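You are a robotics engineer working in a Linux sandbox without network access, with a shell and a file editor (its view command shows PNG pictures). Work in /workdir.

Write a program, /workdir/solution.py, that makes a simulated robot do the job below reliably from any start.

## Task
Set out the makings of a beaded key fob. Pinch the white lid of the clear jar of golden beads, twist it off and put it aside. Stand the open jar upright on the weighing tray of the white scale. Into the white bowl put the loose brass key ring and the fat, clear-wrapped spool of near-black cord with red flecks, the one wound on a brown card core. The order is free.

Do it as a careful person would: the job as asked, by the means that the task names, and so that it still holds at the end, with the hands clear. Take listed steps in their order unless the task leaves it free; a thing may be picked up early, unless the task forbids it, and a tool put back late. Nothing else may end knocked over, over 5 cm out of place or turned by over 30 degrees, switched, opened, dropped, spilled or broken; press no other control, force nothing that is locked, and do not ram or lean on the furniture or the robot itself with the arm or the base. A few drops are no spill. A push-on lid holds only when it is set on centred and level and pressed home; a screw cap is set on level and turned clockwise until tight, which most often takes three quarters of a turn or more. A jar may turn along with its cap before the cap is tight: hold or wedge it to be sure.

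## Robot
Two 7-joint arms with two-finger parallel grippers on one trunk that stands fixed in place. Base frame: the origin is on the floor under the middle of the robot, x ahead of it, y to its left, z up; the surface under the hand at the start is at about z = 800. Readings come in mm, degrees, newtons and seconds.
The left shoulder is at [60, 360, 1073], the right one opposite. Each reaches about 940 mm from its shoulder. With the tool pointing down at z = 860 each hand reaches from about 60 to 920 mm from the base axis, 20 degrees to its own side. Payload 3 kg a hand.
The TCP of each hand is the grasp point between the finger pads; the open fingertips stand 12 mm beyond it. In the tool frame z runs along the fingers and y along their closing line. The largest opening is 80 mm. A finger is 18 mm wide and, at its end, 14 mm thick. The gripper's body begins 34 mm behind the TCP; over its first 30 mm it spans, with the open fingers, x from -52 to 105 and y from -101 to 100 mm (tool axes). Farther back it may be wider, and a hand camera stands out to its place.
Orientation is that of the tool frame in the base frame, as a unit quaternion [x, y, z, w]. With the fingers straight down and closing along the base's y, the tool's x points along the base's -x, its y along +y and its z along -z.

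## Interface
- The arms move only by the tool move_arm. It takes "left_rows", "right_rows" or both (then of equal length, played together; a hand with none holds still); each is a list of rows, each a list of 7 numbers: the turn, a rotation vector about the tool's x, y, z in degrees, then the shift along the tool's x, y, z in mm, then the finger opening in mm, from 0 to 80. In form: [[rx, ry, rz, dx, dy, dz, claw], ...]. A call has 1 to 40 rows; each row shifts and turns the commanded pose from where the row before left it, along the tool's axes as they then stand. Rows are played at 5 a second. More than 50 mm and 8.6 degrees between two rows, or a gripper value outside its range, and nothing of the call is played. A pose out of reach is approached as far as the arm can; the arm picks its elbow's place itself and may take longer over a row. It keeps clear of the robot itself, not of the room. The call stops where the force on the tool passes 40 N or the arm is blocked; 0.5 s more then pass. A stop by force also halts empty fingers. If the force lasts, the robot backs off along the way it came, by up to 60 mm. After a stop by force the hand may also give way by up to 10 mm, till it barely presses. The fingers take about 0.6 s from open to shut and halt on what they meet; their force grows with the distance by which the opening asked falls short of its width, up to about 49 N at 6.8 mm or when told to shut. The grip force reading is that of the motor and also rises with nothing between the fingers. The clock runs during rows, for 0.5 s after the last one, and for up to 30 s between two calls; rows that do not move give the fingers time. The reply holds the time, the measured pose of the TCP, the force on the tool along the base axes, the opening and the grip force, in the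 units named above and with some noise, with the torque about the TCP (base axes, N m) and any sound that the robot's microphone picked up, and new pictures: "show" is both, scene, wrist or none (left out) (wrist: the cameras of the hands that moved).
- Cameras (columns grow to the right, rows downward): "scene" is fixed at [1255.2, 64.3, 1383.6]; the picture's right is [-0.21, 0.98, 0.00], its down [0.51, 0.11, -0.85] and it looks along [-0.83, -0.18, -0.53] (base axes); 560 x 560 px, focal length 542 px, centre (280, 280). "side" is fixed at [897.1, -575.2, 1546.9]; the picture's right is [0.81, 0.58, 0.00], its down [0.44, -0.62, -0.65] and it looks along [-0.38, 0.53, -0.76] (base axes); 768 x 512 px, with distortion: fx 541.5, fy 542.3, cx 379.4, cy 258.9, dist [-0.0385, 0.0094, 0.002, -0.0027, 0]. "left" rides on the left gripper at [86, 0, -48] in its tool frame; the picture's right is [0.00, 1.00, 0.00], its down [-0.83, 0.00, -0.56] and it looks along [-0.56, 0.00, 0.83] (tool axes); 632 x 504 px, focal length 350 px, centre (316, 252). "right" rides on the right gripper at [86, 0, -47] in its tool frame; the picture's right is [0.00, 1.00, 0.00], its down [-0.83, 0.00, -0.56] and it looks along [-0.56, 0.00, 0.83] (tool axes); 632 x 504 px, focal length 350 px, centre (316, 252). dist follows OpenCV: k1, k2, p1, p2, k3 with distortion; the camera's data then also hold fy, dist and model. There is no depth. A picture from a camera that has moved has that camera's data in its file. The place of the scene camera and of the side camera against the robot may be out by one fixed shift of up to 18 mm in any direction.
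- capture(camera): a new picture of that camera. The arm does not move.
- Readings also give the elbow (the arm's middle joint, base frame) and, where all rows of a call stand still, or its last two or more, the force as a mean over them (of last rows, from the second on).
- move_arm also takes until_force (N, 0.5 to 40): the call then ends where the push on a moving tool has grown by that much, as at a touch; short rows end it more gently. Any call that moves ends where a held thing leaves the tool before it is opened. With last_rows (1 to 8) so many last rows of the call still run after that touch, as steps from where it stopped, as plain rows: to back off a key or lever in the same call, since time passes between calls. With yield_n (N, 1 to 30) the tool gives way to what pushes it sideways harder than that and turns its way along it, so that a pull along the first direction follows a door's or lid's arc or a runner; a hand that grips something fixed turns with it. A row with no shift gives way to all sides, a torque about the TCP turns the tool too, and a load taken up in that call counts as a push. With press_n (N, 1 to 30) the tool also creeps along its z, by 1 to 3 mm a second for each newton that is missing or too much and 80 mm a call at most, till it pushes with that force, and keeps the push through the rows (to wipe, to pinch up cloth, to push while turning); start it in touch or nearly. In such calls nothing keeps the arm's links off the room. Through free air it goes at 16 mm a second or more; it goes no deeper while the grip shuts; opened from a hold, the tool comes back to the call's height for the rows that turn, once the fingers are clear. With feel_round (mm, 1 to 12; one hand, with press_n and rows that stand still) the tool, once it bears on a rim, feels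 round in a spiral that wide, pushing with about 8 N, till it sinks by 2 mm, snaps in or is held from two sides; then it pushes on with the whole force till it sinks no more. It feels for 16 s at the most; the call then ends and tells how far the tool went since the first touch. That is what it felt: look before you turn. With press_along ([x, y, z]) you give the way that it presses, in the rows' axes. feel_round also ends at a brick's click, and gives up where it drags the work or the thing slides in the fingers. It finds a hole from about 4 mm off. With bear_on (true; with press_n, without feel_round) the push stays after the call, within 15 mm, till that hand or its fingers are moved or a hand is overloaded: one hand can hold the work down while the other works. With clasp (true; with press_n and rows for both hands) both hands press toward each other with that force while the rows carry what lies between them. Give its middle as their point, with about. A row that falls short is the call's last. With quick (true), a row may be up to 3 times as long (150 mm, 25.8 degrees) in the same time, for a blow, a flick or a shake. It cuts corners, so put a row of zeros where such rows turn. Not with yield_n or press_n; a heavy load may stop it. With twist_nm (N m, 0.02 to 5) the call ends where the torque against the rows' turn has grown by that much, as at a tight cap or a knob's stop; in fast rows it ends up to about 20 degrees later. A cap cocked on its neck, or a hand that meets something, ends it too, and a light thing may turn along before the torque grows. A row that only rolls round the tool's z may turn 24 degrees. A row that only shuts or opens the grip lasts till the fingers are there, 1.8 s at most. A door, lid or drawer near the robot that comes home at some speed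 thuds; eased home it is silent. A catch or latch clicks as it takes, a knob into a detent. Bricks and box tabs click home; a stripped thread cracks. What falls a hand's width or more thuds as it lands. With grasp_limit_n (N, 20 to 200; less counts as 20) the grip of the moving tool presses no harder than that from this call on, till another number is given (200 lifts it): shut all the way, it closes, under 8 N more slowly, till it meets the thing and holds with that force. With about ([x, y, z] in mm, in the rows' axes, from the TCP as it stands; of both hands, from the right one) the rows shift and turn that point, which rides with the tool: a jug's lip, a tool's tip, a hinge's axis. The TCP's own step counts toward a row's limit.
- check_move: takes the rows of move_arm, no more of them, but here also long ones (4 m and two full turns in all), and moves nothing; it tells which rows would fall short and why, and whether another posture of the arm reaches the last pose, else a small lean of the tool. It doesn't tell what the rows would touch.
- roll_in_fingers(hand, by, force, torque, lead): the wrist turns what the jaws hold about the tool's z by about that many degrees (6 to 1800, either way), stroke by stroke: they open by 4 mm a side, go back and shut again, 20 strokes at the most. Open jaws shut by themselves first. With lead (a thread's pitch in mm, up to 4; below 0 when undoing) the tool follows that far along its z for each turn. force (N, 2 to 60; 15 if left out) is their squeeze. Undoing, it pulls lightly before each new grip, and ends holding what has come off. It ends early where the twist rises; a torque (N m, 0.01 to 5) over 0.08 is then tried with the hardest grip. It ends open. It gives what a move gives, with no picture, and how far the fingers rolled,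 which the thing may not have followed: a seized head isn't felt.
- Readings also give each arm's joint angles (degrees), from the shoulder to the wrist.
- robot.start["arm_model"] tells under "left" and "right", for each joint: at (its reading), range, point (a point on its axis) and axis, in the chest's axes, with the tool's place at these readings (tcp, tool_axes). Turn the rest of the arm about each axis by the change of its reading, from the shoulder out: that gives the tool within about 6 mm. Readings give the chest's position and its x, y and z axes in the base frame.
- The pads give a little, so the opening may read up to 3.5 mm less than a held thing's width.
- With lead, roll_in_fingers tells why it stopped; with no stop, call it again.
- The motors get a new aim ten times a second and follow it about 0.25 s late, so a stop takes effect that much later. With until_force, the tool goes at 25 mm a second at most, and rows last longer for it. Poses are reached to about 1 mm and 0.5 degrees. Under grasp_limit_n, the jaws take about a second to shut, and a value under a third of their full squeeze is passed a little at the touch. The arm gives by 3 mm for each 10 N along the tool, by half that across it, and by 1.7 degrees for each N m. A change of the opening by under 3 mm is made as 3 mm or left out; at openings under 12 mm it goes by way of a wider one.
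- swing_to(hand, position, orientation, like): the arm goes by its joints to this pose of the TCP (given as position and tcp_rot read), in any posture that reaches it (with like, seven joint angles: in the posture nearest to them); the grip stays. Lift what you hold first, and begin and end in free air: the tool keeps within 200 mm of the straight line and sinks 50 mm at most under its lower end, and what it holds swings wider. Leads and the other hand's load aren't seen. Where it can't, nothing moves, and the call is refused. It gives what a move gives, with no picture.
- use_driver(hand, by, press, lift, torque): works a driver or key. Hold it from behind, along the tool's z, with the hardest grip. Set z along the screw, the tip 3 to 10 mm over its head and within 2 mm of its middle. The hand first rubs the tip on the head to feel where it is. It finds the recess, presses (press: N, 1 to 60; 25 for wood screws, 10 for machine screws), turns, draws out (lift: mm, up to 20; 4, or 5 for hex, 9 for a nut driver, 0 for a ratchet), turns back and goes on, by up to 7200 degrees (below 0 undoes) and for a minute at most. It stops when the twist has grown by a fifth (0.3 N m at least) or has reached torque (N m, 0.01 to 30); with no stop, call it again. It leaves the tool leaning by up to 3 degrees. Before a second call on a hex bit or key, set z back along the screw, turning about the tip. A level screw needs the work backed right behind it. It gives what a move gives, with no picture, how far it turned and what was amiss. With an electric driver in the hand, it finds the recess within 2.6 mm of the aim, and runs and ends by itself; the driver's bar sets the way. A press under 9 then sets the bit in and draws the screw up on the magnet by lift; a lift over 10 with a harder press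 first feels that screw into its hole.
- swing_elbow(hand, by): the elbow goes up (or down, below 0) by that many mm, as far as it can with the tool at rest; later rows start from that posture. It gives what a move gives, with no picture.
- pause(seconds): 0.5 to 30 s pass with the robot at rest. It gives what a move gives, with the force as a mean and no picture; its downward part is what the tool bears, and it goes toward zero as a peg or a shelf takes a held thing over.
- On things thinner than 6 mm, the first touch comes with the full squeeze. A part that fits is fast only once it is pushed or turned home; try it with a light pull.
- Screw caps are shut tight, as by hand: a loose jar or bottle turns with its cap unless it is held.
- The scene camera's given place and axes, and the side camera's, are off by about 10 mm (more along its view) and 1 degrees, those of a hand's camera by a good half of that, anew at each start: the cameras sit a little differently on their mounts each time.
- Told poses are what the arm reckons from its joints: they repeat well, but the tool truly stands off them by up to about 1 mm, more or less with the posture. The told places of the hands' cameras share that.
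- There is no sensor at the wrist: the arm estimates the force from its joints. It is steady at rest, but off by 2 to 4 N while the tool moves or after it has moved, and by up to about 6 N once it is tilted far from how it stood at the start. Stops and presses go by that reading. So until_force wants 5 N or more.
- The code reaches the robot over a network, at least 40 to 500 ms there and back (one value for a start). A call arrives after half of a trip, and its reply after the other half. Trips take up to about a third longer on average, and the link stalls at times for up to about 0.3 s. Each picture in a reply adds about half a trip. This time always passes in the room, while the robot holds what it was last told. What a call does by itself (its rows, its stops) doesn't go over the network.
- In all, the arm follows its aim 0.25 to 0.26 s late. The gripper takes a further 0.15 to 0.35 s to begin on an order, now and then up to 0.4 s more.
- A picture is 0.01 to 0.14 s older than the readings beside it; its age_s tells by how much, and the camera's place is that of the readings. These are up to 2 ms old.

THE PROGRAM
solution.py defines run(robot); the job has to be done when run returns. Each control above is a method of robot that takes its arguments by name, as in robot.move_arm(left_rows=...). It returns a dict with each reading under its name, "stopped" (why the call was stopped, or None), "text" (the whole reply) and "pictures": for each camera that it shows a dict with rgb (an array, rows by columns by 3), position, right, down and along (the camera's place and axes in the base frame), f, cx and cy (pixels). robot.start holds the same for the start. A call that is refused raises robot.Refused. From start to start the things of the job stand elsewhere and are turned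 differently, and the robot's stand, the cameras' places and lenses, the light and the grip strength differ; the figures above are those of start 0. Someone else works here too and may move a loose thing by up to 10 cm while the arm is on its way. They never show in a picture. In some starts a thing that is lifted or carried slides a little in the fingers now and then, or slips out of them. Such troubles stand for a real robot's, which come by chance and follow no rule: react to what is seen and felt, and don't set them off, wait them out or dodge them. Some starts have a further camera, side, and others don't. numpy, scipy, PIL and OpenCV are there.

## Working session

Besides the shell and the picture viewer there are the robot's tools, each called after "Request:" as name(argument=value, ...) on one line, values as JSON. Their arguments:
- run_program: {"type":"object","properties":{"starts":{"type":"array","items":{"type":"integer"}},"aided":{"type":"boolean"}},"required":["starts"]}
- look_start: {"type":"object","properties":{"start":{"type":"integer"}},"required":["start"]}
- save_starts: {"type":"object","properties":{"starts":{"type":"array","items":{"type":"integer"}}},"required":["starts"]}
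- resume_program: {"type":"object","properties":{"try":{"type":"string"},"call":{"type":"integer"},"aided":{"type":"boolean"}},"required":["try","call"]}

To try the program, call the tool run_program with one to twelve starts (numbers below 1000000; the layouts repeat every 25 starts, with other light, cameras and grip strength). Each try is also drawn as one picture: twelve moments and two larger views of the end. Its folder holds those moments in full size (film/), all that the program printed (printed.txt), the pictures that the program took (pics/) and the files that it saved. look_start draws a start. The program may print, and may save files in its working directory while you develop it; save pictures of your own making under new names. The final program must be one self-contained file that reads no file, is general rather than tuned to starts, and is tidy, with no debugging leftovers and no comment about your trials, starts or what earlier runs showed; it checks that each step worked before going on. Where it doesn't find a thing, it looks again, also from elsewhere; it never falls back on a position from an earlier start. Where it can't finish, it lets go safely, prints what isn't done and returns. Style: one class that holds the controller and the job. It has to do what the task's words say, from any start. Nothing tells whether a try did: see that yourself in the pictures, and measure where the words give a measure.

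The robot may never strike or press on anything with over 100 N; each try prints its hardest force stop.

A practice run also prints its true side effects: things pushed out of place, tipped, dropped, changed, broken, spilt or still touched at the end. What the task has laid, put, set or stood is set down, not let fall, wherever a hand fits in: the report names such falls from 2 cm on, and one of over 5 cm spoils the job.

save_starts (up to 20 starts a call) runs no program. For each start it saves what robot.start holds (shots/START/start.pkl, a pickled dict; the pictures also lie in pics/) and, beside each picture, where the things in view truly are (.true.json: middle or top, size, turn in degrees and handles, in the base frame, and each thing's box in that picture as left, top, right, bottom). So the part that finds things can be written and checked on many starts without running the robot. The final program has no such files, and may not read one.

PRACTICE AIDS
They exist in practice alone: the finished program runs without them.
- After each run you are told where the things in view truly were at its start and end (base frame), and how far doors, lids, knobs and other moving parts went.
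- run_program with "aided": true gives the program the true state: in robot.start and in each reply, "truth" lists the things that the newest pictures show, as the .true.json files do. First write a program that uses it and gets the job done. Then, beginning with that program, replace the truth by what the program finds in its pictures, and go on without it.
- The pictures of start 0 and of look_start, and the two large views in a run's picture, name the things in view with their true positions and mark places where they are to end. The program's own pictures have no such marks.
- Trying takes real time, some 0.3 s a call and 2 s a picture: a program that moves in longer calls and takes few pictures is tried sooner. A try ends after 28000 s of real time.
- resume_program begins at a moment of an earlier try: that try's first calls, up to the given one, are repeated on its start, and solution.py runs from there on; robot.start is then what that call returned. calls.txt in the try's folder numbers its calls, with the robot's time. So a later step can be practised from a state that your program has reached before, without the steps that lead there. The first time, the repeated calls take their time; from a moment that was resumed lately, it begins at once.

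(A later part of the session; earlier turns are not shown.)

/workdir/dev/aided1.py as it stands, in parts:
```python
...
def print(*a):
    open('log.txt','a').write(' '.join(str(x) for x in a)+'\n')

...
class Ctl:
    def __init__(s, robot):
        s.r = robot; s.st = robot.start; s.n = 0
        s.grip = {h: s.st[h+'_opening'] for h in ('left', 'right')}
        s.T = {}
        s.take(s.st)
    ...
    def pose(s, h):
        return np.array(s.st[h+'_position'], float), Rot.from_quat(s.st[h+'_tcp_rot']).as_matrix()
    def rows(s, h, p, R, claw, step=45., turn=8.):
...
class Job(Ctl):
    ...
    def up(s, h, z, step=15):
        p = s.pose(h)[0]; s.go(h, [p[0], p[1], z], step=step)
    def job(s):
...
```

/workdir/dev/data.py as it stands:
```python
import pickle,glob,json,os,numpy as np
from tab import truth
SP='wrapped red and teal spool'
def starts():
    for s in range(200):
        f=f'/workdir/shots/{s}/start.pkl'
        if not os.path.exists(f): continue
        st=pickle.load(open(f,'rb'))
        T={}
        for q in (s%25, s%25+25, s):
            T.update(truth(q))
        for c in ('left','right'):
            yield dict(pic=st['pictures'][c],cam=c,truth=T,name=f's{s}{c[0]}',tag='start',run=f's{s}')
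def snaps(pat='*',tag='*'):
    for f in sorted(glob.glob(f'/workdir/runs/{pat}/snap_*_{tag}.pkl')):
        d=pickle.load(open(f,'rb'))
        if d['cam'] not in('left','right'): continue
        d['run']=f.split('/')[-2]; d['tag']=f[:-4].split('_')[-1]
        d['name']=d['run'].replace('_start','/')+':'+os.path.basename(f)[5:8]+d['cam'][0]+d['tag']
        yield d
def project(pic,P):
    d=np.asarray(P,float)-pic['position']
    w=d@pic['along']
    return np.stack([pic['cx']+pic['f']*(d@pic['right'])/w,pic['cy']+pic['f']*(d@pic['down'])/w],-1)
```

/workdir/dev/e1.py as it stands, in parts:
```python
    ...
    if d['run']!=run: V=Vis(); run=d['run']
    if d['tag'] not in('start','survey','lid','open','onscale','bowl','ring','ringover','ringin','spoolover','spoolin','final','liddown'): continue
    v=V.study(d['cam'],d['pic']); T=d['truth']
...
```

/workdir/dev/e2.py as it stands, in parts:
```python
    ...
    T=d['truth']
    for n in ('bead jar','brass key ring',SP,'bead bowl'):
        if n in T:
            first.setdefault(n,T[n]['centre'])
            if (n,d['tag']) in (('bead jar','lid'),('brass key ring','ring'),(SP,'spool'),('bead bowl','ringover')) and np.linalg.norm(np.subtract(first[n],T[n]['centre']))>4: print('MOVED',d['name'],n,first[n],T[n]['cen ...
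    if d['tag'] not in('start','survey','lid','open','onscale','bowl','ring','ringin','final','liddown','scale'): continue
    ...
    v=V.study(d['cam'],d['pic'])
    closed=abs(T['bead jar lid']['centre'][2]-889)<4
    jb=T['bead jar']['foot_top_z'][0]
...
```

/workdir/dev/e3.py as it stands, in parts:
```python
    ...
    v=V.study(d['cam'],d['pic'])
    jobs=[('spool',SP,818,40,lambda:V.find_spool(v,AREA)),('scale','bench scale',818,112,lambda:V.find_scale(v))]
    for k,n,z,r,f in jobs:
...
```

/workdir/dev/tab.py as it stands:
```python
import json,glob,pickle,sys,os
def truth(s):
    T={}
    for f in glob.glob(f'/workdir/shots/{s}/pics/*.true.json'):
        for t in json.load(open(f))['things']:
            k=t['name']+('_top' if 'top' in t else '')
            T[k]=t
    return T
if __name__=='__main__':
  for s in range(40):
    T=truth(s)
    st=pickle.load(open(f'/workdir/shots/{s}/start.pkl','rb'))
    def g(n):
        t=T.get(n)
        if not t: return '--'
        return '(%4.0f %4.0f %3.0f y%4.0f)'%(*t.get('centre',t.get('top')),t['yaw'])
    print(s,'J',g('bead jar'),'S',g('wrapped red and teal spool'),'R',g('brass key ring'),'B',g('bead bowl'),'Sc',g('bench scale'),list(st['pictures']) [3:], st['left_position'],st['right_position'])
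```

View /tmp/a.png

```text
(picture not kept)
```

```bash
cd /workdir; cat > dev/core.py <<'E'
"""Set out the makings of a beaded key fob, guided by the two hand cameras.

Lengths are in mm, angles in degrees, places in the robot's base frame.
"""
from types import SimpleNamespace

import cv2
import numpy as np
from scipy.spatial.transform import Rotation

LEFT, RIGHT = 'left', 'right'
SHOULDER = {LEFT: np.array([60.0, 360.0]), RIGHT: np.array([60.0, -360.0])}
REACH = 780.0                           # from the shoulder, with the fingers pointing down
FINGERTIP = 12.0                        # beyond the TCP
HOVER = 60.0                            # of the TCP over what a close look measures

BENCH = 800.0
AREA = (420.0, 880.0, -620.0, 500.0)    # the bench within reach: x from, x to, y from, y to
PAN = BENCH + 18
BOWL_RIM, BOWL_FLOOR = BENCH + 46, BENCH + 7
LID_TOP, NECK_BAND = 96.0, 77.0         # over the jar's base
LID_GRIP, BODY_GRIP = 92.5, 66.0
LID_HEIGHT = 15.0
SPOOL_RADIUS, SPOOL_LENGTH = 18.0, 74.0
WIDTH = {'closed jar': 49.5, 'lid': 49.5, 'open jar': 58.5, 'ring': 24.0, 'spool': 36.5}

CARRY = BOWL_RIM + 12                   # underside of a load on its way
TRANSIT = BENCH + 130                   # an empty hand passes over the jar
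OVERVIEW = BENCH + 330
PARK = {LEFT: (440.0, 460.0), RIGHT: (440.0, -480.0)}
LOOKOUTS = {LEFT: ((520, 230), (520, 30), (520, -150), (650, 230), (520, 400)),
            RIGHT: ((520, -230), (520, -20), (520, -430), (650, -230), (650, -30), (430, -130))}
ATTEMPTS = 5


class KeyFobJob:
    """Controller for the two arms, finders for the things, and the steps of the job."""

    def __init__(self, robot):
        self.robot = robot
        self.now = robot.start
        self.claw = {LEFT: 80.0, RIGHT: 80.0}
        self.load = {LEFT: None, RIGHT: None}
        self.offset = {}
        self.tint = {}
        self.views = {}
        self.seen = {}
        self.bench = None
        self.twists_left = 0
        self.lid_off = self.lid_laid = self.ring_laid = False

    # ------------------------------------------------------------------ arms

    def pose(self, hand):
        return np.array(self.now[hand + '_position'], float), Rotation.from_quat(self.now[hand + '_tcp_rot'])

    @staticmethod
    def down(yaw):
        return Rotation.from_euler('z', yaw, degrees=True) * Rotation.from_quat([0, 1, 0, 0])

    def facing(self, hand, xy, yaw):
        """Fingers down, leaning outward only as far as the reach demands."""
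        out = xy - SHOULDER[hand]
        far = np.linalg.norm(out)
        lean = np.radians(np.clip((far - REACH) / 4, 0, 25))
        return Rotation.from_rotvec(np.array([out[1], -out[0], 0]) / far * lean) * self.down(yaw)

    def play(self, hand, rows, **options):
        """Play rows and tell whether they were cut short. Losing a load is an error."""
        for first in range(0, len(rows), 40):
            part = [[*map(float, row), self.claw[hand]] for row in rows[first:first + 40]]
            self.now = self.robot.move_arm(**{hand + '_rows': part}, **options)
            self.views.clear()
            load = self.load[hand]
            if load and self.now[hand + '_opening'] < WIDTH[load.name] - 8:
                self.load[hand] = None
                self.seen[load.name].xy = self.pose(hand)[0][:2]
                raise RuntimeError(f'the {load.name} slipped out of the fingers')
            if self.now['stopped']:
                return True
        return False

    def rows_through(self, hand, stops):
        """Rows along straight lines through stops of (position, orientation, mm per row)."""
        position, facing = self.pose(hand)
        rows = []
        for goal, turned, step in stops:
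            shift, spin = np.subtract(goal, position), (facing.inv() * turned).as_rotvec()
            swing = 6 if self.load[hand] else 8
            count = int(max(np.linalg.norm(shift) / step, np.degrees(np.linalg.norm(spin)) / swing)) + 1
            for i in range(count):
                axes = facing * Rotation.from_rotvec(spin * i / count)
                rows.append([*np.degrees(spin / count), *axes.inv().apply(shift / count)])
            position, facing = goal, turned
        return rows

    def move(self, hand, goal, facing, via=(), step=45):
        """Go to a pose, by way of other poses if given, and make sure of having arrived."""
        step = min(step, 25) if self.load[hand] else step
        for _ in range(3):
            position, turned = self.pose(hand)
            if np.linalg.norm(position - goal) < 3 and (turned.inv() * facing).magnitude() < 0.03:
                return
            if self.play(hand, self.rows_through(hand, [(*stop, step) for stop in (*via, (goal, facing))])):
                raise RuntimeError(f'the {hand} hand was stopped on its way')
            via = ()
        if np.linalg.norm(self.pose(hand)[0] - goal) > 6:
            raise RuntimeError(f'the {hand} hand does not reach {np.round(goal)}')

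    def rise(self, hand, z):
        position, facing = self.pose(hand)
        self.move(hand, [*position[:2], max(z, position[2])], facing)

    def travel(self, hand, xy, z, yaw):
        """Go to a place over the bench: up, across and down. A load stays as low as it can."""
        position, turned = self.pose(hand)
        facing = self.facing(hand, xy, yaw)
        via = []
        if np.linalg.norm(position[:2] - xy) > 25:
            level = min(z, position[2]) if self.load[hand] else TRANSIT
            if position[2] < level - 3:
                via.append(([*position[:2], level], turned))
            if z < level - 3:
                via.append(([*xy, level], facing))
        self.move(hand, [*xy, z], facing, via)

    def park(self, hand):
        self.claw[hand] = 80.0
        self.travel(hand, np.array(PARK[hand]), OVERVIEW, 0)

    def lower(self, hand, xy, level, facing, beyond=0.0):
        """Lower the hand to a level, or a little beyond it, ending at a touch. Give the height reached."""
        self.move(hand, [*xy, self.pose(hand)[0][2]], facing)
        for _ in range(2):
            slow_from = min(self.pose(hand)[0][2], level + 10)
            stops = [([*xy, slow_from], facing, 5), ([*xy, level - beyond], facing, 2 if beyond else 4)]
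            touched = self.play(hand, self.rows_through(hand, stops), until_force=6)
            if not touched or self.pose(hand)[0][2] < level + 4:
                break
        return self.pose(hand)[0][2]

    def fingers(self, hand, opening):
        self.claw[hand] = float(np.clip(opening, 0, 80))
        self.play(hand, [[0] * 6] * 2)

    def grip(self, hand, name):
        """Shut the fingers and check by the width that they hold the thing."""
        self.fingers(hand, 0)
        width = self.now[hand + '_opening']
        if abs(width - WIDTH[name]) > 4:
            raise RuntimeError(f'the fingers closed to {width:.0f} mm, which is not the {name}')
        position, facing = self.pose(hand)
        self.load[hand] = SimpleNamespace(name=name, origin=position, facing=facing)

    def release(self, hand, opening):
        self.load[hand] = None
        self.fingers(hand, opening)

    def stand(self, hand, xy, level, yaw):
        """Set the load down at the expected level, let go of it and draw the hand up."""
        name = self.load[hand].name
        reached = self.lower(hand, xy, level, self.facing(hand, xy, yaw), beyond=10)
        if not level - 7 < reached < level + 14:
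            raise RuntimeError(f'the {name} came to rest {reached - level:.0f} mm off the expected level')
        self.release(hand, WIDTH[name] + 22)
        self.seen[name].xy = xy
        self.rise(hand, reached + HOVER)

    def let_go(self):
        """Put whatever is held back where it came from, then clear the hands."""
        for hand in (LEFT, RIGHT):
            for _ in range(2):
                try:
                    load = self.load[hand]
                    if load:
                        over = max(self.pose(hand)[0][2], load.origin[2] + HOVER)
                        self.rise(hand, over)
                        self.move(hand, [*load.origin[:2], over], load.facing)
                        self.lower(hand, load.origin[:2], load.origin[2], load.facing, beyond=10)
                        self.seen[load.name].xy = load.origin[:2]
                    self.release(hand, self.now[hand + '_opening'] + 20)
                    self.rise(hand, TRANSIT + 30)
                    self.park(hand)
                    break
                except (RuntimeError, self.robot.Refused) as trouble:
                    print(f'While clearing the {hand} hand: {trouble}.')

    # -------------------------------------------------------------- pictures

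    def look(self, hand):
        """A picture from the hand's camera; a new one if anything has moved since the last."""
        if hand not in self.views:
            picture = self.robot.capture(camera=hand)['pictures'][hand]
            self.views[hand] = self.study(hand, picture, self.pose(hand)[1])
        return self.views[hand]

    def study(self, hand, picture, facing):
        """Turn a picture into maps of blueness and redness against the bench, and of lightness."""
        log = np.log(cv2.GaussianBlur(picture['rgb'].astype(np.float32), (0, 0), 0.7) + 4)
        maps = np.dstack([log[..., 2] - log[..., :2].mean(2), log[..., 0] - log[..., 1], log.mean(2)])
        eye = np.asarray(picture['position'], float) + facing.apply([*self.offset.get(hand, (0, 0)), 0])
        view = SimpleNamespace(picture=picture, maps=maps, eye=eye, last_row=int(picture['cy'] + 0.286 * picture['f']))
        plan = self.plan(view, BENCH, AREA, 4.0)
        colours = np.stack([plan.blue[plan.seen], plan.red[plan.seen]], 1)
        tint = self.tint.get(hand)
        if tint is None:
            middle = plan.seen & (np.abs(plan.xy[..., 0] - 665) < 95)
            tint = np.array([np.percentile(plan.blue[middle], 35), np.median(plan.red[middle])])
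        for _ in range(4):
            near = np.abs(colours - tint).max(1) < 0.07
            if near.sum() > 300:
                tint = np.median(colours[near], 0)
        self.tint.setdefault(hand, tint)
        maps[..., :2] -= tint
        return view

    @staticmethod
    def project(view, points):
        picture, ray = view.picture, np.asarray(points, float) - view.eye
        depth = np.maximum(ray @ picture['along'], 1e-3)
        pixels = [picture['cx'] + picture['f'] * (ray @ picture['right']) / depth,
                  picture['cy'] + picture['f'] * (ray @ picture['down']) / depth]
        return np.clip(np.stack(pixels, -1), -2000, 2000).astype(np.float32)

    def sample(self, view, points):
        """The maps' values at a grid of points. The rows that show the fingers count as unseen."""
        u, v = np.moveaxis(self.project(view, points), -1, 0).copy()
        blue, red, light = np.moveaxis(cv2.remap(view.maps, u, v, cv2.INTER_LINEAR, None, cv2.BORDER_REPLICATE), -1, 0)
        seen = (u >= 0) & (u <= view.maps.shape[1] - 1) & (v >= 0) & (v <= view.last_row)
        return SimpleNamespace(blue=blue, red=red, light=light, seen=seen, xy=points[..., :2])

    def plan(self, view, z, box, step, pad=0):
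        """The picture as it falls on a level plane."""
        x, y = np.mgrid[box[0] - pad:box[1] + pad:step, box[2] - pad:box[3] + pad:step]
        return self.sample(view, np.dstack([x, y, np.full(x.shape, float(z))]))

    def rings(self, view, xy, z, radii):
        """The picture as it falls on level circles round a point."""
        spokes = np.outer(radii, np.exp(2j * np.pi * np.arange(48) / 48))
        return self.sample(view, np.dstack([xy[0] + spokes.real, xy[1] + spokes.imag, np.full(spokes.shape, float(z))]))

    def column(self, view, xy, low, high, radius):
        """The pixels that an upright cylinder covers."""
        rim = radius * np.exp(2j * np.pi * np.arange(24) / 24)
        points = [(xy[0] + p.real, xy[1] + p.imag, z) for p in rim for z in (low, high)]
        mask = np.zeros(view.maps.shape[:2], np.uint8)
        cv2.fillConvexPoly(mask, cv2.convexHull(np.round(self.project(view, points)).astype(np.int32)), 1)
        mask[view.last_row:] = 0
        return mask > 0

    @staticmethod
    def around(xy, half):
        return xy[0] - half, xy[0] + half, xy[1] - half, xy[1] + half

    @staticmethod
    def share(flags, where):
        return float(flags[where].mean()) if where.any() else 0.0

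    @staticmethod
    def foreign(plan):
        """How far the colour is from the bench's; over 1 is something else."""
        return np.hypot(plan.blue / 0.10, plan.red / 0.06)

    @staticmethod
    def peaks(score, margin, spacing, least, count=12):
        """The highest local maxima of a score map, away from its margin."""
        top = (score >= cv2.dilate(score, np.ones((spacing | 1, spacing | 1)))) & (score > least)
        cells = np.argwhere(top[margin:-margin, margin:-margin]) + margin
        return sorted(map(tuple, cells), key=lambda cell: -score[cell])[:count]

    def circles(self, view, z, smallest, largest, box, step, least=0.45):
        """Centres of level circles at height z, clearest first, found by edges that face one point."""
        margin = int(largest / step) + 3
        plan = self.plan(view, z, box, step, margin * step)
        edges = 0
        for layer, weight in ((plan.blue, 1.5), (plan.red, 1.5), (plan.light, 1.0)):
            layer = cv2.GaussianBlur(layer * weight, (0, 0), 1.0)
            edges = edges + (cv2.Sobel(layer, -1, 0, 1) + 1j * cv2.Sobel(layer, -1, 1, 0)) ** 2 / 64
        size = np.abs(edges) + 1e-9
        edges = edges / (size + 0.04 * np.sqrt(size)) * plan.seen
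        i, j = np.mgrid[-margin:margin + 1, -margin:margin + 1]
        score = np.zeros(edges.shape, np.float32)
        for radius in np.arange(smallest, largest + 0.1, step):
            band = np.exp(-0.5 * ((np.hypot(i, j) - radius / step) / 0.6) ** 2)
            kernel = band / band.sum() * np.exp(2j * np.arctan2(j, i))
            fit = sum(cv2.filter2D(np.float32(part(edges)), -1, np.float32(part(kernel))) for part in (np.real, np.imag))
            score = np.maximum(score, fit)
        for i, j in self.peaks(score, margin, int(0.6 * smallest / step), least):
            weight = np.maximum(score[i - 1:i + 2, j - 1:j + 2] - 0.8 * score[i, j], 0)
            yield np.tensordot(weight, plan.xy[i - 1:i + 2, j - 1:j + 2]) / weight.sum()

    # --------------------------------------------------------------- finders
    # Each gives the place of a thing, the height z at which it was measured and a yaw for the hand, or None.

    def white_disc(self, view, xy, z):
        face = self.rings(view, xy, z, [5, 11, 17])
        white = self.share((face.blue > 0.1) & (np.abs(face.red + 0.04) < 0.09), face.seen)
        return white > 0.55 and np.std(face.blue[face.seen]) < 0.045

    def yaw_clear_of(self, xy, name, within):
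        """The yaw that keeps the hand's long side square to the way to a near neighbour."""
        way = self.seen[name].xy - xy if name in self.seen else np.array([within, 0])
        return float(np.clip(np.degrees(np.arctan2(way[1], way[0])), -135, 135)) if np.linalg.norm(way) < within else 0.0

    def on_scale(self, xy):
        return 'scale' in self.seen and np.linalg.norm(xy - self.seen['scale'].xy) < 75

    def find_closed_jar(self, view, box, step):
        top = BENCH + LID_TOP
        for xy in self.circles(view, top, 22, 27, box, step):
            body = self.column(view, xy, BENCH + 4, BENCH + 58, 25) & ~self.column(view, xy, top - 21, top, 27)
            if self.white_disc(view, xy, top) and self.share(view.maps[..., 0] < -0.18, body) > 0.1:
                return SimpleNamespace(xy=xy, z=top, yaw=0.0)

    def find_lid(self, view, box, step):
        top = BENCH + LID_HEIGHT
        for xy in self.circles(view, top, 22, 27, box, step, 0.5):
            beyond = self.rings(view, xy, top, [36])
            if self.white_disc(view, xy, top) and self.share(self.foreign(beyond) < 1.2, beyond.seen) > 0.4:
                return SimpleNamespace(xy=xy, z=top, yaw=self.yaw_clear_of(xy, 'open jar', 150))

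    def find_open_jar(self, view, box, step):
        for base in (PAN, BENCH):
            z = base + NECK_BAND
            for xy in self.circles(view, z, 21, 28, box, step):
                band, inside = self.rings(view, xy, z, [22.5, 24, 25.5]), self.rings(view, xy, z, [6, 12, 17])
                if (self.on_scale(xy) == (base == PAN)
                        and self.share(band.blue.max(0) > 0.08, band.seen[1]) > 0.25
                        and self.share(inside.blue < -0.15, inside.seen) > 0.2
                        and self.share(view.maps[..., 0] < -0.18, self.column(view, xy, base + 4, base + 58, 25)) > 0.15):
                    return SimpleNamespace(xy=xy, z=z, yaw=-20.0)

    def find_bowl(self, view, box, step):
        for xy in self.circles(view, BOWL_RIM, 50, 58, box, step):
            wall = self.rings(view, xy, BOWL_RIM, [42, 48])
            if self.share((wall.blue > 0.1) & (wall.red < 0), wall.seen) > 0.6:
                return SimpleNamespace(xy=xy, z=BOWL_RIM, yaw=self.yaw_clear_of(xy, 'open jar', 155))

    def find_ring(self, view, box, step):
        z, margin = BENCH + 2, int(20 / step)
        plan = self.plan(view, z, box, step, margin * step)
        r = np.hypot(*np.mgrid[-margin:margin + 1, -margin:margin + 1]) * step
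        wire, rest = np.abs(r - 11) < 2, (r < 6) | ((r > 16) & (r < 20))
        score = cv2.filter2D(np.clip(-plan.blue, -0.3, 0.5) * plan.seen, -1, wire / wire.sum() - rest / rest.sum())
        for cell in self.peaks(score, margin, margin, 0.05):
            xy = plan.xy[cell]
            metal, hole, beyond = (self.rings(view, xy, z, radii) for radii in ([9.5, 11, 12.5], [2, 5], [18]))
            blue, red = np.median(hole.blue), np.median(hole.red)
            plain = (np.abs(beyond.blue - blue) < 0.08) & (np.abs(beyond.red - red) < 0.06)
            if (abs(blue) < 0.07 and metal.seen.mean() > 0.9 and plain.mean() > 0.5
                    and np.mean(metal.blue.min(0) < blue - 0.1) >= 0.6):
                return SimpleNamespace(xy=xy, z=z, yaw=self.yaw_clear_of(xy, 'bowl', 170))

    def find_spool(self, view, box, step):
        """The fat spool of near-black cord on a brown core, lying or standing with room round it."""
        margin, z = int(76 / step), BENCH + SPOOL_RADIUS
        plan = self.plan(view, z, box, step, margin * step)
        odd = np.clip(self.foreign(plan) - 0.5, 0, 1)
        bare = np.float32((odd < 0.2) & plan.seen)
        ground = cv2.GaussianBlur(plan.light * bare, (0, 0), 30 / step) / (cv2.GaussianBlur(bare, (0, 0), 30 / step) + 1e-6)
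        dark = plan.light < ground - 0.55
        cord = dark & (plan.blue > -0.05) & (plan.blue < 0.22) & (plan.red > -0.04)
        core = (plan.blue < 0.03) & (plan.blue > -0.25) & (plan.red > 0.06)
        body = np.float32(np.maximum(odd, dark) * plan.seen)
        x, y = np.mgrid[-margin:margin + 1, -margin:margin + 1] * step
        surround = np.abs(np.hypot(x, y) - 63) < 13

        def bar(yaw, length, width):
            turned = (x + 1j * y) * np.exp(-1j * np.radians(yaw))
            return (np.abs(turned.real) <= length / 2) & (np.abs(turned.imag) <= width / 2)

        yaws = np.arange(-90, 90, 5 * step)
        fits = []
        for yaw in yaws:
            inside, border = bar(yaw, 66, 32), bar(yaw, 106, 62) & ~bar(yaw, 90, 44)
            fits.append(cv2.filter2D(body, -1, inside / inside.sum() - 0.6 * border / border.sum()))
        score = np.max(fits, 0)
        best, found = 1.45, None
        for i, j in self.peaks(score, margin, int(30 / step), 0.45, 40):
            yaw = yaws[np.argmax([fit[i, j] for fit in fits])]
            cut = np.s_[i - margin:i + margin + 1, j - margin:j + margin + 1]
            cord_share, core_share = cord[cut][bar(yaw, 60, 28)].mean(), core[cut][bar(yaw, 84, 32)].mean()
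            room = self.share(body[cut] < 0.5, surround & plan.seen[cut])
            merit = score[i, j] + 0.7 * room + min(cord_share, 0.3) + 2 * min(core_share, 0.08)
            if merit > best and cord_share > 0.15 and plan.seen[cut][bar(yaw, 84, 32)].mean() > 0.8:
                best, found = merit, SimpleNamespace(xy=plan.xy[i, j], z=z, yaw=float(yaw), upright=False)
        return found

    def find_scale(self, view, box, step):
        """The middle of the weighing tray, which lies toward the end away from the display."""
        plan = self.plan(view, PAN, box, 3.0)
        white = np.uint8((plan.blue > 0.1) & (plan.red < 0.02) & plan.seen)
        white = cv2.morphologyEx(white, cv2.MORPH_CLOSE, np.ones((3, 3)))
        white = cv2.morphologyEx(white, cv2.MORPH_OPEN, cv2.getStructuringElement(cv2.MORPH_ELLIPSE, (15, 15)))
        for contour in cv2.findContours(white, cv2.RETR_EXTERNAL, cv2.CHAIN_APPROX_NONE)[0]:
            corners = cv2.boxPoints(cv2.minAreaRect(contour))[:, ::-1] * 3.0 + plan.xy[0, 0]
            short, long = sorted((corners[1] - corners[0], corners[2] - corners[1]), key=np.linalg.norm)
            width, length = np.linalg.norm(short), np.linalg.norm(long)
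            if 150 < width < 190 and 195 < length < 240 and 9 * cv2.contourArea(contour) > 0.65 * width * length:
                middle, axis = corners.mean(0), long / length
                ends = [np.median(self.rings(view, middle + way * 84 * axis, PAN, [3, 7]).red) for way in (1, -1)]
                away = np.sign(ends[0] - ends[1]) if abs(ends[0] - ends[1]) > 0.03 else 0
                return SimpleNamespace(xy=middle + 18 * away * axis, z=PAN, yaw=0.0)

    # ------------------------------------------------------------- searching

    def spot(self, hand, name, near=None, within=30):
        """Look for a thing from where the hand is: all over the bench, or closely near a place."""
        finder = getattr(self, 'find_' + name.replace(' ', '_'))
        box, step = (AREA, 2.0) if near is None else (self.around(near, within), 1.0)
        thing = finder(self.look(hand), box, step)
        if thing:
            self.seen[name] = thing
        return thing

    def search(self, hand, *names):
        """Look from one lookout after another until one of the things is found, and give its name."""
        lookouts = np.array(LOOKOUTS[hand], float)
        if names[0] in self.seen:
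            lookouts = sorted(lookouts, key=lambda xy: np.linalg.norm(xy + [100, 0] - self.seen[names[0]].xy))
        for xy in lookouts:
            self.travel(hand, xy, OVERVIEW, 0)
            for name in names:
                if self.spot(hand, name):
                    return name
        raise RuntimeError(f'the {names[0]} is not to be seen')

    def sight(self, hand, name, yaw=None, z=None):
        """Hover over a thing until a close look confirms its place; search if it has gone."""
        if name not in self.seen:
            self.search(hand, name)
        for _ in range(5):
            thought = self.seen[name]
            self.travel(hand, thought.xy, z or thought.z + HOVER, thought.yaw if yaw is None else yaw)
            thing = self.spot(hand, name, thought.xy)
            if not thing:
                self.search(hand, name)
            elif np.linalg.norm(thing.xy - thought.xy) < 14:
                return thing
        raise RuntimeError(f'the place of the {name} could not be confirmed')

    def calibrate(self, hand, name):
        """Find how the camera sits on its mount by looking at one thing with the wrist turned both ways."""
        if hand in self.offset:
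            return
        places = [self.sight(hand, name, yaw).xy for yaw in (40, -40)]
        axes = [self.down(yaw).as_matrix()[:2, :2] for yaw in (40, -40)]
        self.offset[hand] = np.linalg.solve(axes[0] - axes[1], places[1] - places[0])
        place = self.seen[name].xy = places[1] + axes[1] @ self.offset[hand]
        if np.linalg.norm(self.offset[hand]) > 18 or np.linalg.norm(self.sight(hand, name).xy - place) > 4:
            del self.offset[hand]
            raise RuntimeError(f'the looks at the {name} do not agree')

    def map_bench(self):
        """Note how much bare bench there is round every point on the right hand's side."""
        self.travel(RIGHT, np.array(LOOKOUTS[RIGHT][0], float), OVERVIEW, 0)
        self.bench = self.plan(self.look(RIGHT), BENCH, AREA, 3.0)
        bare = (cv2.blur(self.foreign(self.bench), (2, 2)) < 1.1) & self.bench.seen
        self.bench.room = 3.0 * cv2.distanceTransform(np.uint8(bare), cv2.DIST_L2, 5)

    def distance_from(self, xy):
        return np.linalg.norm(self.bench.xy - xy, axis=-1)

    def free_place(self, cost):
        """The place of least cost among those with room for a hand, within the right arm's reach."""
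        cost = cost - np.minimum(self.bench.room, 80) + 5 * np.maximum(self.distance_from(SHOULDER[RIGHT]) - REACH + 40, 0)
        cost = np.where(self.bench.room > 40, cost, np.inf)
        if not np.isfinite(cost.min()):
            raise RuntimeError('no free place was found on the bench')
        return self.bench.xy[np.unravel_index(np.argmin(cost), cost.shape)]

    # --------------------------------------------------------------- the lid

    def lid_is_aside(self):
        return self.lid_laid and bool(self.search(RIGHT, 'lid'))

    def put_lid_aside(self):
        self.map_bench()
        if not self.lid_off and self.search(RIGHT, 'closed jar', 'open jar') == 'open jar':
            self.lid_off = True
        for name in ('spool', 'bowl'):
            self.spot(RIGHT, name)
        if self.lid_off:
            lid = self.sight(RIGHT, 'lid')
            self.lower(RIGHT, lid.xy, BENCH + FINGERTIP + 1.5, self.facing(RIGHT, lid.xy, lid.yaw))
            self.grip(RIGHT, 'lid')
            self.rise(RIGHT, BENCH + LID_TOP + 20)
        else:
            self.calibrate(RIGHT, 'closed jar')
            if not self.twists_left:
                self.loosen_lid()
            self.unscrew_lid()
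        place = self.place_for_lid()
        self.travel(RIGHT, place, self.pose(RIGHT)[0][2], 0)
        self.move(RIGHT, [*place, CARRY + FINGERTIP], self.down(0))
        self.stand(RIGHT, place, BENCH + FINGERTIP + 0.5, 0)
        self.lid_laid = True

    def place_for_lid(self):
        """Near the jar, but out of the way of the hands and of what they will carry."""
        jar = self.distance_from(self.seen['open jar'].xy)
        cost = 0.1 * jar + 2 * np.maximum(150 - jar, 0)
        if 'bowl' in self.seen:
            cost += 2 * np.maximum(165 - self.distance_from(self.seen['bowl'].xy), 0)
        if 'bowl' in self.seen and 'spool' in self.seen:
            way = np.linspace(self.seen['spool'].xy, self.seen['bowl'].xy, 12)
            cost += 0.5 * np.maximum(100 - np.min([self.distance_from(xy) for xy in way], 0), 0)
        return self.free_place(cost)

    def pinch_lid(self, yaw):
        self.claw[RIGHT] = 80.0
        xy = self.sight(RIGHT, 'closed jar').xy
        if self.lower(RIGHT, xy, BENCH + LID_GRIP, self.down(yaw)) > BENCH + LID_GRIP + 4:
            raise RuntimeError('a finger came down on the lid')
        self.grip(RIGHT, 'closed jar')
        return xy

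    def loosen_lid(self):
        """Offer the jar to the left hand, break the lid loose, and stand the jar where both hands reach."""
        from_left = self.distance_from(SHOULDER[LEFT])
        place = self.free_place(0.05 * from_left + np.maximum(from_left - REACH + 40, 0)
                                + np.maximum(self.bench.xy[..., 1] + 60, 0))
        self.pinch_lid(0)
        self.rise(RIGHT, CARRY + LID_GRIP + 3)
        tilt = Rotation.from_euler('x', 40, degrees=True)
        side = tilt * Rotation.from_matrix([[0, 1, 0], [0, 0, -1], [-1, 0, 0]])
        body, way = np.array([*place, BENCH + 120]), side.apply([0, 0, 1])
        self.move(RIGHT, body + tilt.apply([0, 0, 67]), tilt * self.down(30))
        self.move(LEFT, body - 70 * way, side, [(body - 110 * way + [0, 0, 30], side)])
        try:
            self.move(LEFT, body - way, side, step=10)
            self.grip(LEFT, 'open jar')
            if self.play(RIGHT, [[0, 0, -6, 0, 0, -0.06]] * 20):
                raise RuntimeError('the lid did not turn')
            self.twists_left = 2
        finally:
            self.release(LEFT, 80)
            self.move(LEFT, body - 110 * way, side)
            self.park(LEFT)
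        self.move(RIGHT, [*place, BENCH + LID_GRIP + 30], self.down(0), [([*place, CARRY + LID_GRIP], self.down(40))])
        try:
            self.stand(RIGHT, place, BENCH + LID_GRIP + 1, 0)
        except RuntimeError:
            self.twists_left = min(self.twists_left, 2)
            raise

    def unscrew_lid(self):
        """Turn the loosened lid off while pressing, so that the bench holds the jar still."""
        xy = self.pinch_lid(-110)
        self.twists_left -= 1
        self.play(RIGHT, [[0] * 6] * 8 + [[0, 0, -8.4, 0, 0, 0]] * 30, press_n=25)
        self.move(RIGHT, [*xy, BENCH + LID_GRIP + 45], self.pose(RIGHT)[1])
        self.load[RIGHT].facing = self.pose(RIGHT)[1]
        if not self.spot(RIGHT, 'open jar', xy, 8):
            raise RuntimeError('the lid has not come off')
        self.lid_off = True
        self.load[RIGHT].name = 'lid'
        self.seen['lid'] = SimpleNamespace(xy=xy, z=BENCH + LID_HEIGHT, yaw=0.0)

    # --------------------------------------------------------------- the jar

    def jar_is_on_scale(self):
        self.park(RIGHT)
        self.search(LEFT, 'scale')
        jar = self.spot(LEFT, 'open jar', self.seen['scale'].xy, 50)
        return bool(jar) and np.linalg.norm(jar.xy - self.seen['scale'].xy) < 35

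    def stand_jar_on_scale(self):
        tray = self.seen['scale'].xy + (0 if LEFT in self.offset else np.nan)
        self.claw[LEFT] = 80.0
        self.calibrate(LEFT, 'open jar')
        tray = self.seen['scale'].xy + (self.down(0).apply([*self.offset[LEFT], 0])[:2] if np.isnan(tray[0]) else 0)
        jar = self.sight(LEFT, 'open jar')
        level = jar.z - NECK_BAND + BODY_GRIP
        if self.lower(LEFT, jar.xy, level, self.down(jar.yaw)) > level + 4:
            raise RuntimeError('a finger came down on the jar')
        self.grip(LEFT, 'open jar')
        self.rise(LEFT, CARRY + BODY_GRIP)
        self.travel(LEFT, tray, CARRY + BODY_GRIP, 0)
        self.stand(LEFT, tray, PAN + BODY_GRIP, 0)

    # ---------------------------------------------------- the ring and spool

    def bowl_contents(self):
        """The shares of the bowl's middle that look golden and dark."""
        self.park(LEFT)
        self.claw[RIGHT] = 80.0
        xy = self.sight(RIGHT, 'bowl').xy
        view = self.look(RIGHT)
        inside, wall = self.rings(view, xy, BOWL_RIM - 16, np.arange(2, 46, 1.5)), self.rings(view, xy, BOWL_RIM, [46, 50])
        floor = self.rings(view, xy, BOWL_FLOOR + 3, np.arange(2, 30, 1.5))
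        dark = inside.light < np.median(wall.light) - 0.7
        gold = (floor.blue < -0.1) & (floor.light > np.median(wall.light) - 0.9)
        return self.share(gold, floor.seen), self.share(dark, inside.seen)

    def ring_is_in_bowl(self):
        gold, dark = self.bowl_contents()
        self.ring_laid = self.ring_laid if dark > 0.12 else gold > 0.015
        return self.ring_laid

    def put_ring_in_bowl(self):
        self.search(RIGHT, 'ring')
        self.claw[RIGHT] = 48.0
        ring = self.sight(RIGHT, 'ring')
        facing = self.facing(RIGHT, ring.xy, ring.yaw)
        if self.lower(RIGHT, ring.xy, BENCH + FINGERTIP, facing, beyond=7) > BENCH + FINGERTIP + 2.5:
            raise RuntimeError('the hand met something beside the ring')
        self.play(RIGHT, [[0, 0, 0, 0, 0, -0.8]])
        self.grip(RIGHT, 'ring')
        self.lay_in_bowl(CARRY + FINGERTIP - 3, BOWL_FLOOR + FINGERTIP + 8, 0)
        self.ring_laid = True

    def spool_is_in_bowl(self):
        return self.bowl_contents()[1] > 0.12

    def put_spool_in_bowl(self):
        self.search(RIGHT, 'spool')
        self.claw[RIGHT] = 66.0
        spool = self.sight(RIGHT, 'spool')
        level = BENCH + SPOOL_RADIUS + 2
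        reached = self.lower(RIGHT, spool.xy, level, self.facing(RIGHT, spool.xy, spool.yaw))
        if reached > level + 9:
            raise RuntimeError('the hand met something beside the spool')
        self.grip(RIGHT, 'spool')
        self.lay_in_bowl(CARRY + reached - BENCH, BOWL_RIM - 9 + reached - level, 12)

    def lay_in_bowl(self, carry, level, beyond):
        """Carry the load to the bowl, as it stands now, and lay it on the bottom."""
        self.rise(RIGHT, carry)
        bowl = self.sight(RIGHT, 'bowl', z=carry)
        reached = self.lower(RIGHT, bowl.xy, level, self.facing(RIGHT, bowl.xy, bowl.yaw), beyond)
        if reached > BOWL_RIM + 14:
            raise RuntimeError('the load came down on the rim of the bowl')
        self.release(RIGHT, self.now[RIGHT + '_opening'] + 9)
        self.rise(RIGHT, BOWL_RIM + HOVER)

    # --------------------------------------------------------------- the job

    def achieve(self, is_done, action):
        """Check, act and check again, clearing the hands after any trouble."""
        for attempt in range(ATTEMPTS + 1):
            try:
                if is_done():
                    return True
                if attempt < ATTEMPTS:
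                    action()
            except (RuntimeError, self.robot.Refused) as trouble:
                print(f'Trouble: {trouble}.')
                self.let_go()
        return False

    def run(self):
        steps = {'the lid twisted off and put aside': (self.lid_is_aside, self.put_lid_aside),
                 'the open jar on the scale': (self.jar_is_on_scale, self.stand_jar_on_scale),
                 'the key ring in the bowl': (self.ring_is_in_bowl, self.put_ring_in_bowl),
                 'the spool in the bowl': (self.spool_is_in_bowl, self.put_spool_in_bowl)}
        self.let_go()
        done = [goal for goal, step in steps.items() if self.achieve(*step)]
        still_done = [goal for goal in done if self.achieve(*steps[goal])]
        self.let_go()
        for goal in steps:
            print('Done:' if goal in still_done else 'Not done:', goal)


def run(robot):
    KeyFobJob(robot).run()
E
cat > dev/e5.py <<'E'
from data import *
import core, itertools, collections, sys, time
from types import SimpleNamespace as NS
from scipy.spatial.transform import Rotation as Rot
np.set_printoptions(suppress=True,linewidth=200,precision=2)
names=sys.argv[1].split(',')
def target(n,T):
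    jar,lid=T.get('bead jar'),T.get('bead jar lid')
    closed=jar and lid and np.linalg.norm(np.subtract(jar['centre'],lid['centre'])-[0,0,-43])<6
    if n=='closed jar': return (jar['centre'][:2],896,26) if closed and jar['centre'][2]<850 else None
    if n=='open jar': return (jar['centre'][:2],jar['centre'][2]+31,26) if jar and lid and not closed else None
    if n=='lid': return (lid['centre'][:2],815,26) if lid and lid['centre'][2]<815 else None
    if n=='bowl': return (T['bead bowl']['centre'][:2],846,54) if 'bead bowl' in T else None
    if n=='ring': return (T['brass key ring']['centre'][:2],802,14) if 'brass key ring' in T and T['brass key ring']['centre'][2]<805 else None
    if n=='spool': return (np.add(T[SP]['centre'][:2],[8,-9]),818,40) if SP in T and T[SP]['centre'][2]<825 else None
    if n=='scale': return (np.add(T['bench scale']['centre'][:2],[18,0]),818,100) if 'bench scale' in T else None
res=collections.defaultdict(lambda:collections.defaultdict(list)); run=None
for d in itertools.chain(starts(),snaps('00[78]*')):
    if d['run']!=run: J=core.KeyFobJob(NS(start={})); run=d['run']
    if d['tag'] not in('start','survey','lid','open','bowl','ring','final','liddown','scale','spool','onscale','lidoff2','ringover','spoolover','ringin','spoolin'): continue
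    T=d['truth']; v=J.study(d['cam'],d['pic'],Rot.identity())
    if 'bench scale' in T: J.seen['scale']=NS(xy=np.add(T['bench scale']['centre'][:2],[18,0]))
    for n in names:
        t=target(n,T); f=getattr(J,'find_'+n.replace(' ','_'))
        close=t is not None and n!='scale' and v.eye[2]<1060 and np.linalg.norm(np.subtract(d['pose'][0][:2],t[0]))<30
        got=f(v,J.around(t[0],30),1.0) if close else f(v,core.AREA,2.0)
        vis=t is not None and J.rings(v,t[0],t[1],[t[2]+8]).seen.mean()>(.6 if close else .95)
        e=np.linalg.norm(got.xy-t[0]) if got and t else None
        k='ok' if e is not None and e<25 else 'FP' if got else 'FN' if vis else 'none'
        res[n][k].append((d['name'],round(e,1)) if k=='ok' else (d['name'],np.round(got.xy-T['bench scale']['centre'][:2]).tolist()) if got else d['name'])
for n in names:
    r=res[n]; print(n,'ok',len(r['ok']),'err',np.percentile([e for _,e in r['ok']],[50,95,100]),'\n  FN',r['FN'],'\n  FP',r['FP'])
E
cd dev; (time python3 e5.py 'closed jar,open jar,lid,scale') > /tmp/o1 2>&1 & (time python3 e5.py bowl,ring,spool) > /tmp/o2 2>&1; wait; cat /tmp/o1 /tmp/o2
```

```text
closed jar ok 74 err [ 6.15 14.51 18.6 ] 
  FN [] 
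  FP []
open jar ok 42 err [ 4.7  12.09 16.  ] 
  FN [] 
  FP [('s6l', [228.0, -132.0]), ('s16l', [-113.0, -410.0])]
lid ok 33 err [ 5.9 10.3 10.3] 
  FN [] 
  FP []
scale ok 45 err [ 5.4  10.46 15.6 ] 
  FN ['008/1:018lscale', '008/13:018lscale', '008/20:018lscale', '008/5:018lscale', '008/6:018lscale'] 
  FP []

real	0m56.051s
user	0m53.507s
sys	0m1.937s
bowl ok 112 err [ 6.7  17.14 22.8 ] 
  FN [] 
  FP [('008/13:001lsurvey', [-60.0, -194.0])]
ring ok 120 err [ 6.3  13.92 18.  ] 
  FN ['s24l', 's34l', '007/0:015rlidoff2', '008/6:005rlid'] 
  FP [('s12r', [46.0, -534.0]), ('s20l', [174.0, -236.0]), ('007/0:019lopen', [-154.0, -594.0])]
spool ok 79 err [10.   19.97 24.  ] 
  FN [] 
  FP [('s0l', [172.0, -426.0]), ('s4l', [188.0, -336.0]), ('s5l', [192.0, -240.0]), ('s6l', [184.0, -250.0]), ('s7l', [-160.0, -276.0]), ('s9l', [70.0, -494.0]), ('s14l', [-180.0, -506.0]), ('s17l', [192.0, -246.0]), ('s21l', [192.0, -252.0]), ('s22l', [182.0, -246.0]), ('s26l', [258.0, -328.0]), ('s27l', [-162.0, -278.0]), ('s28l', [200.0, -248.0]), ('s29l', [196.0, -244.0]), ('s35l', [-168.0, -288.0]), ('s39l', [-170.0, -434.0]), ('007/0:018lscale', [172.0, -232.0]), ('007/0:040rfinal', [196.0, -256.0]), ('008/1:018lscale', [172.0, -228.0]), ('008/1:025lonscale', [164.0, -228.0]), ('008/1:040rfinal', [200.0, -250.0]), ('008/13:005rlid', [184.0, -256.0]), ('008/13:018lscale', [172.0, -234.0]), ('008/13:019lopen', [192.0, -252.0]), ('008/13:037rspoolover', [12.0, -198.0]), ('008/13:040rfinal', [182.0, -260.0]), ('008/13:041lfinal', [186.0, -246.0]), ('008/20:018lscale', [170.0, -228.0]), ('008/20:025lonscale', [164.0, -226.0]), ('008/20:041lfinal', [190.0, -240.0]), ('008/5:018lscale', [168.0, -228.0]), ('008/5:025lonscale', [164.0, -228.0]), ('008/5:027rring', [-150.0, -386.0]), ('008/5:040rfinal',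 [-30.0, -216.0]), ('008/6:005rlid', [-164.0, -408.0]), ('008/6:018lscale', [166.0, -234.0]), ('008/6:025lonscale', [162.0, -236.0]), ('008/6:041lfinal', [178.0, -246.0]), ('008/8:001lsurvey', [194.0, -246.0]), ('008/8:004rlid', [200.0, -250.0]), ('008/8:018lscale', [176.0, -236.0]), ('008/8:019lopen', [204.0, -244.0]), ('008/8:037rspoolover', [-10.0, -398.0]), ('008/8:040rfinal', [200.0, -252.0]), ('008/8:041lfinal', [196.0, -246.0])]

real	0m58.068s
user	0m56.277s
sys	0m1.260s
```

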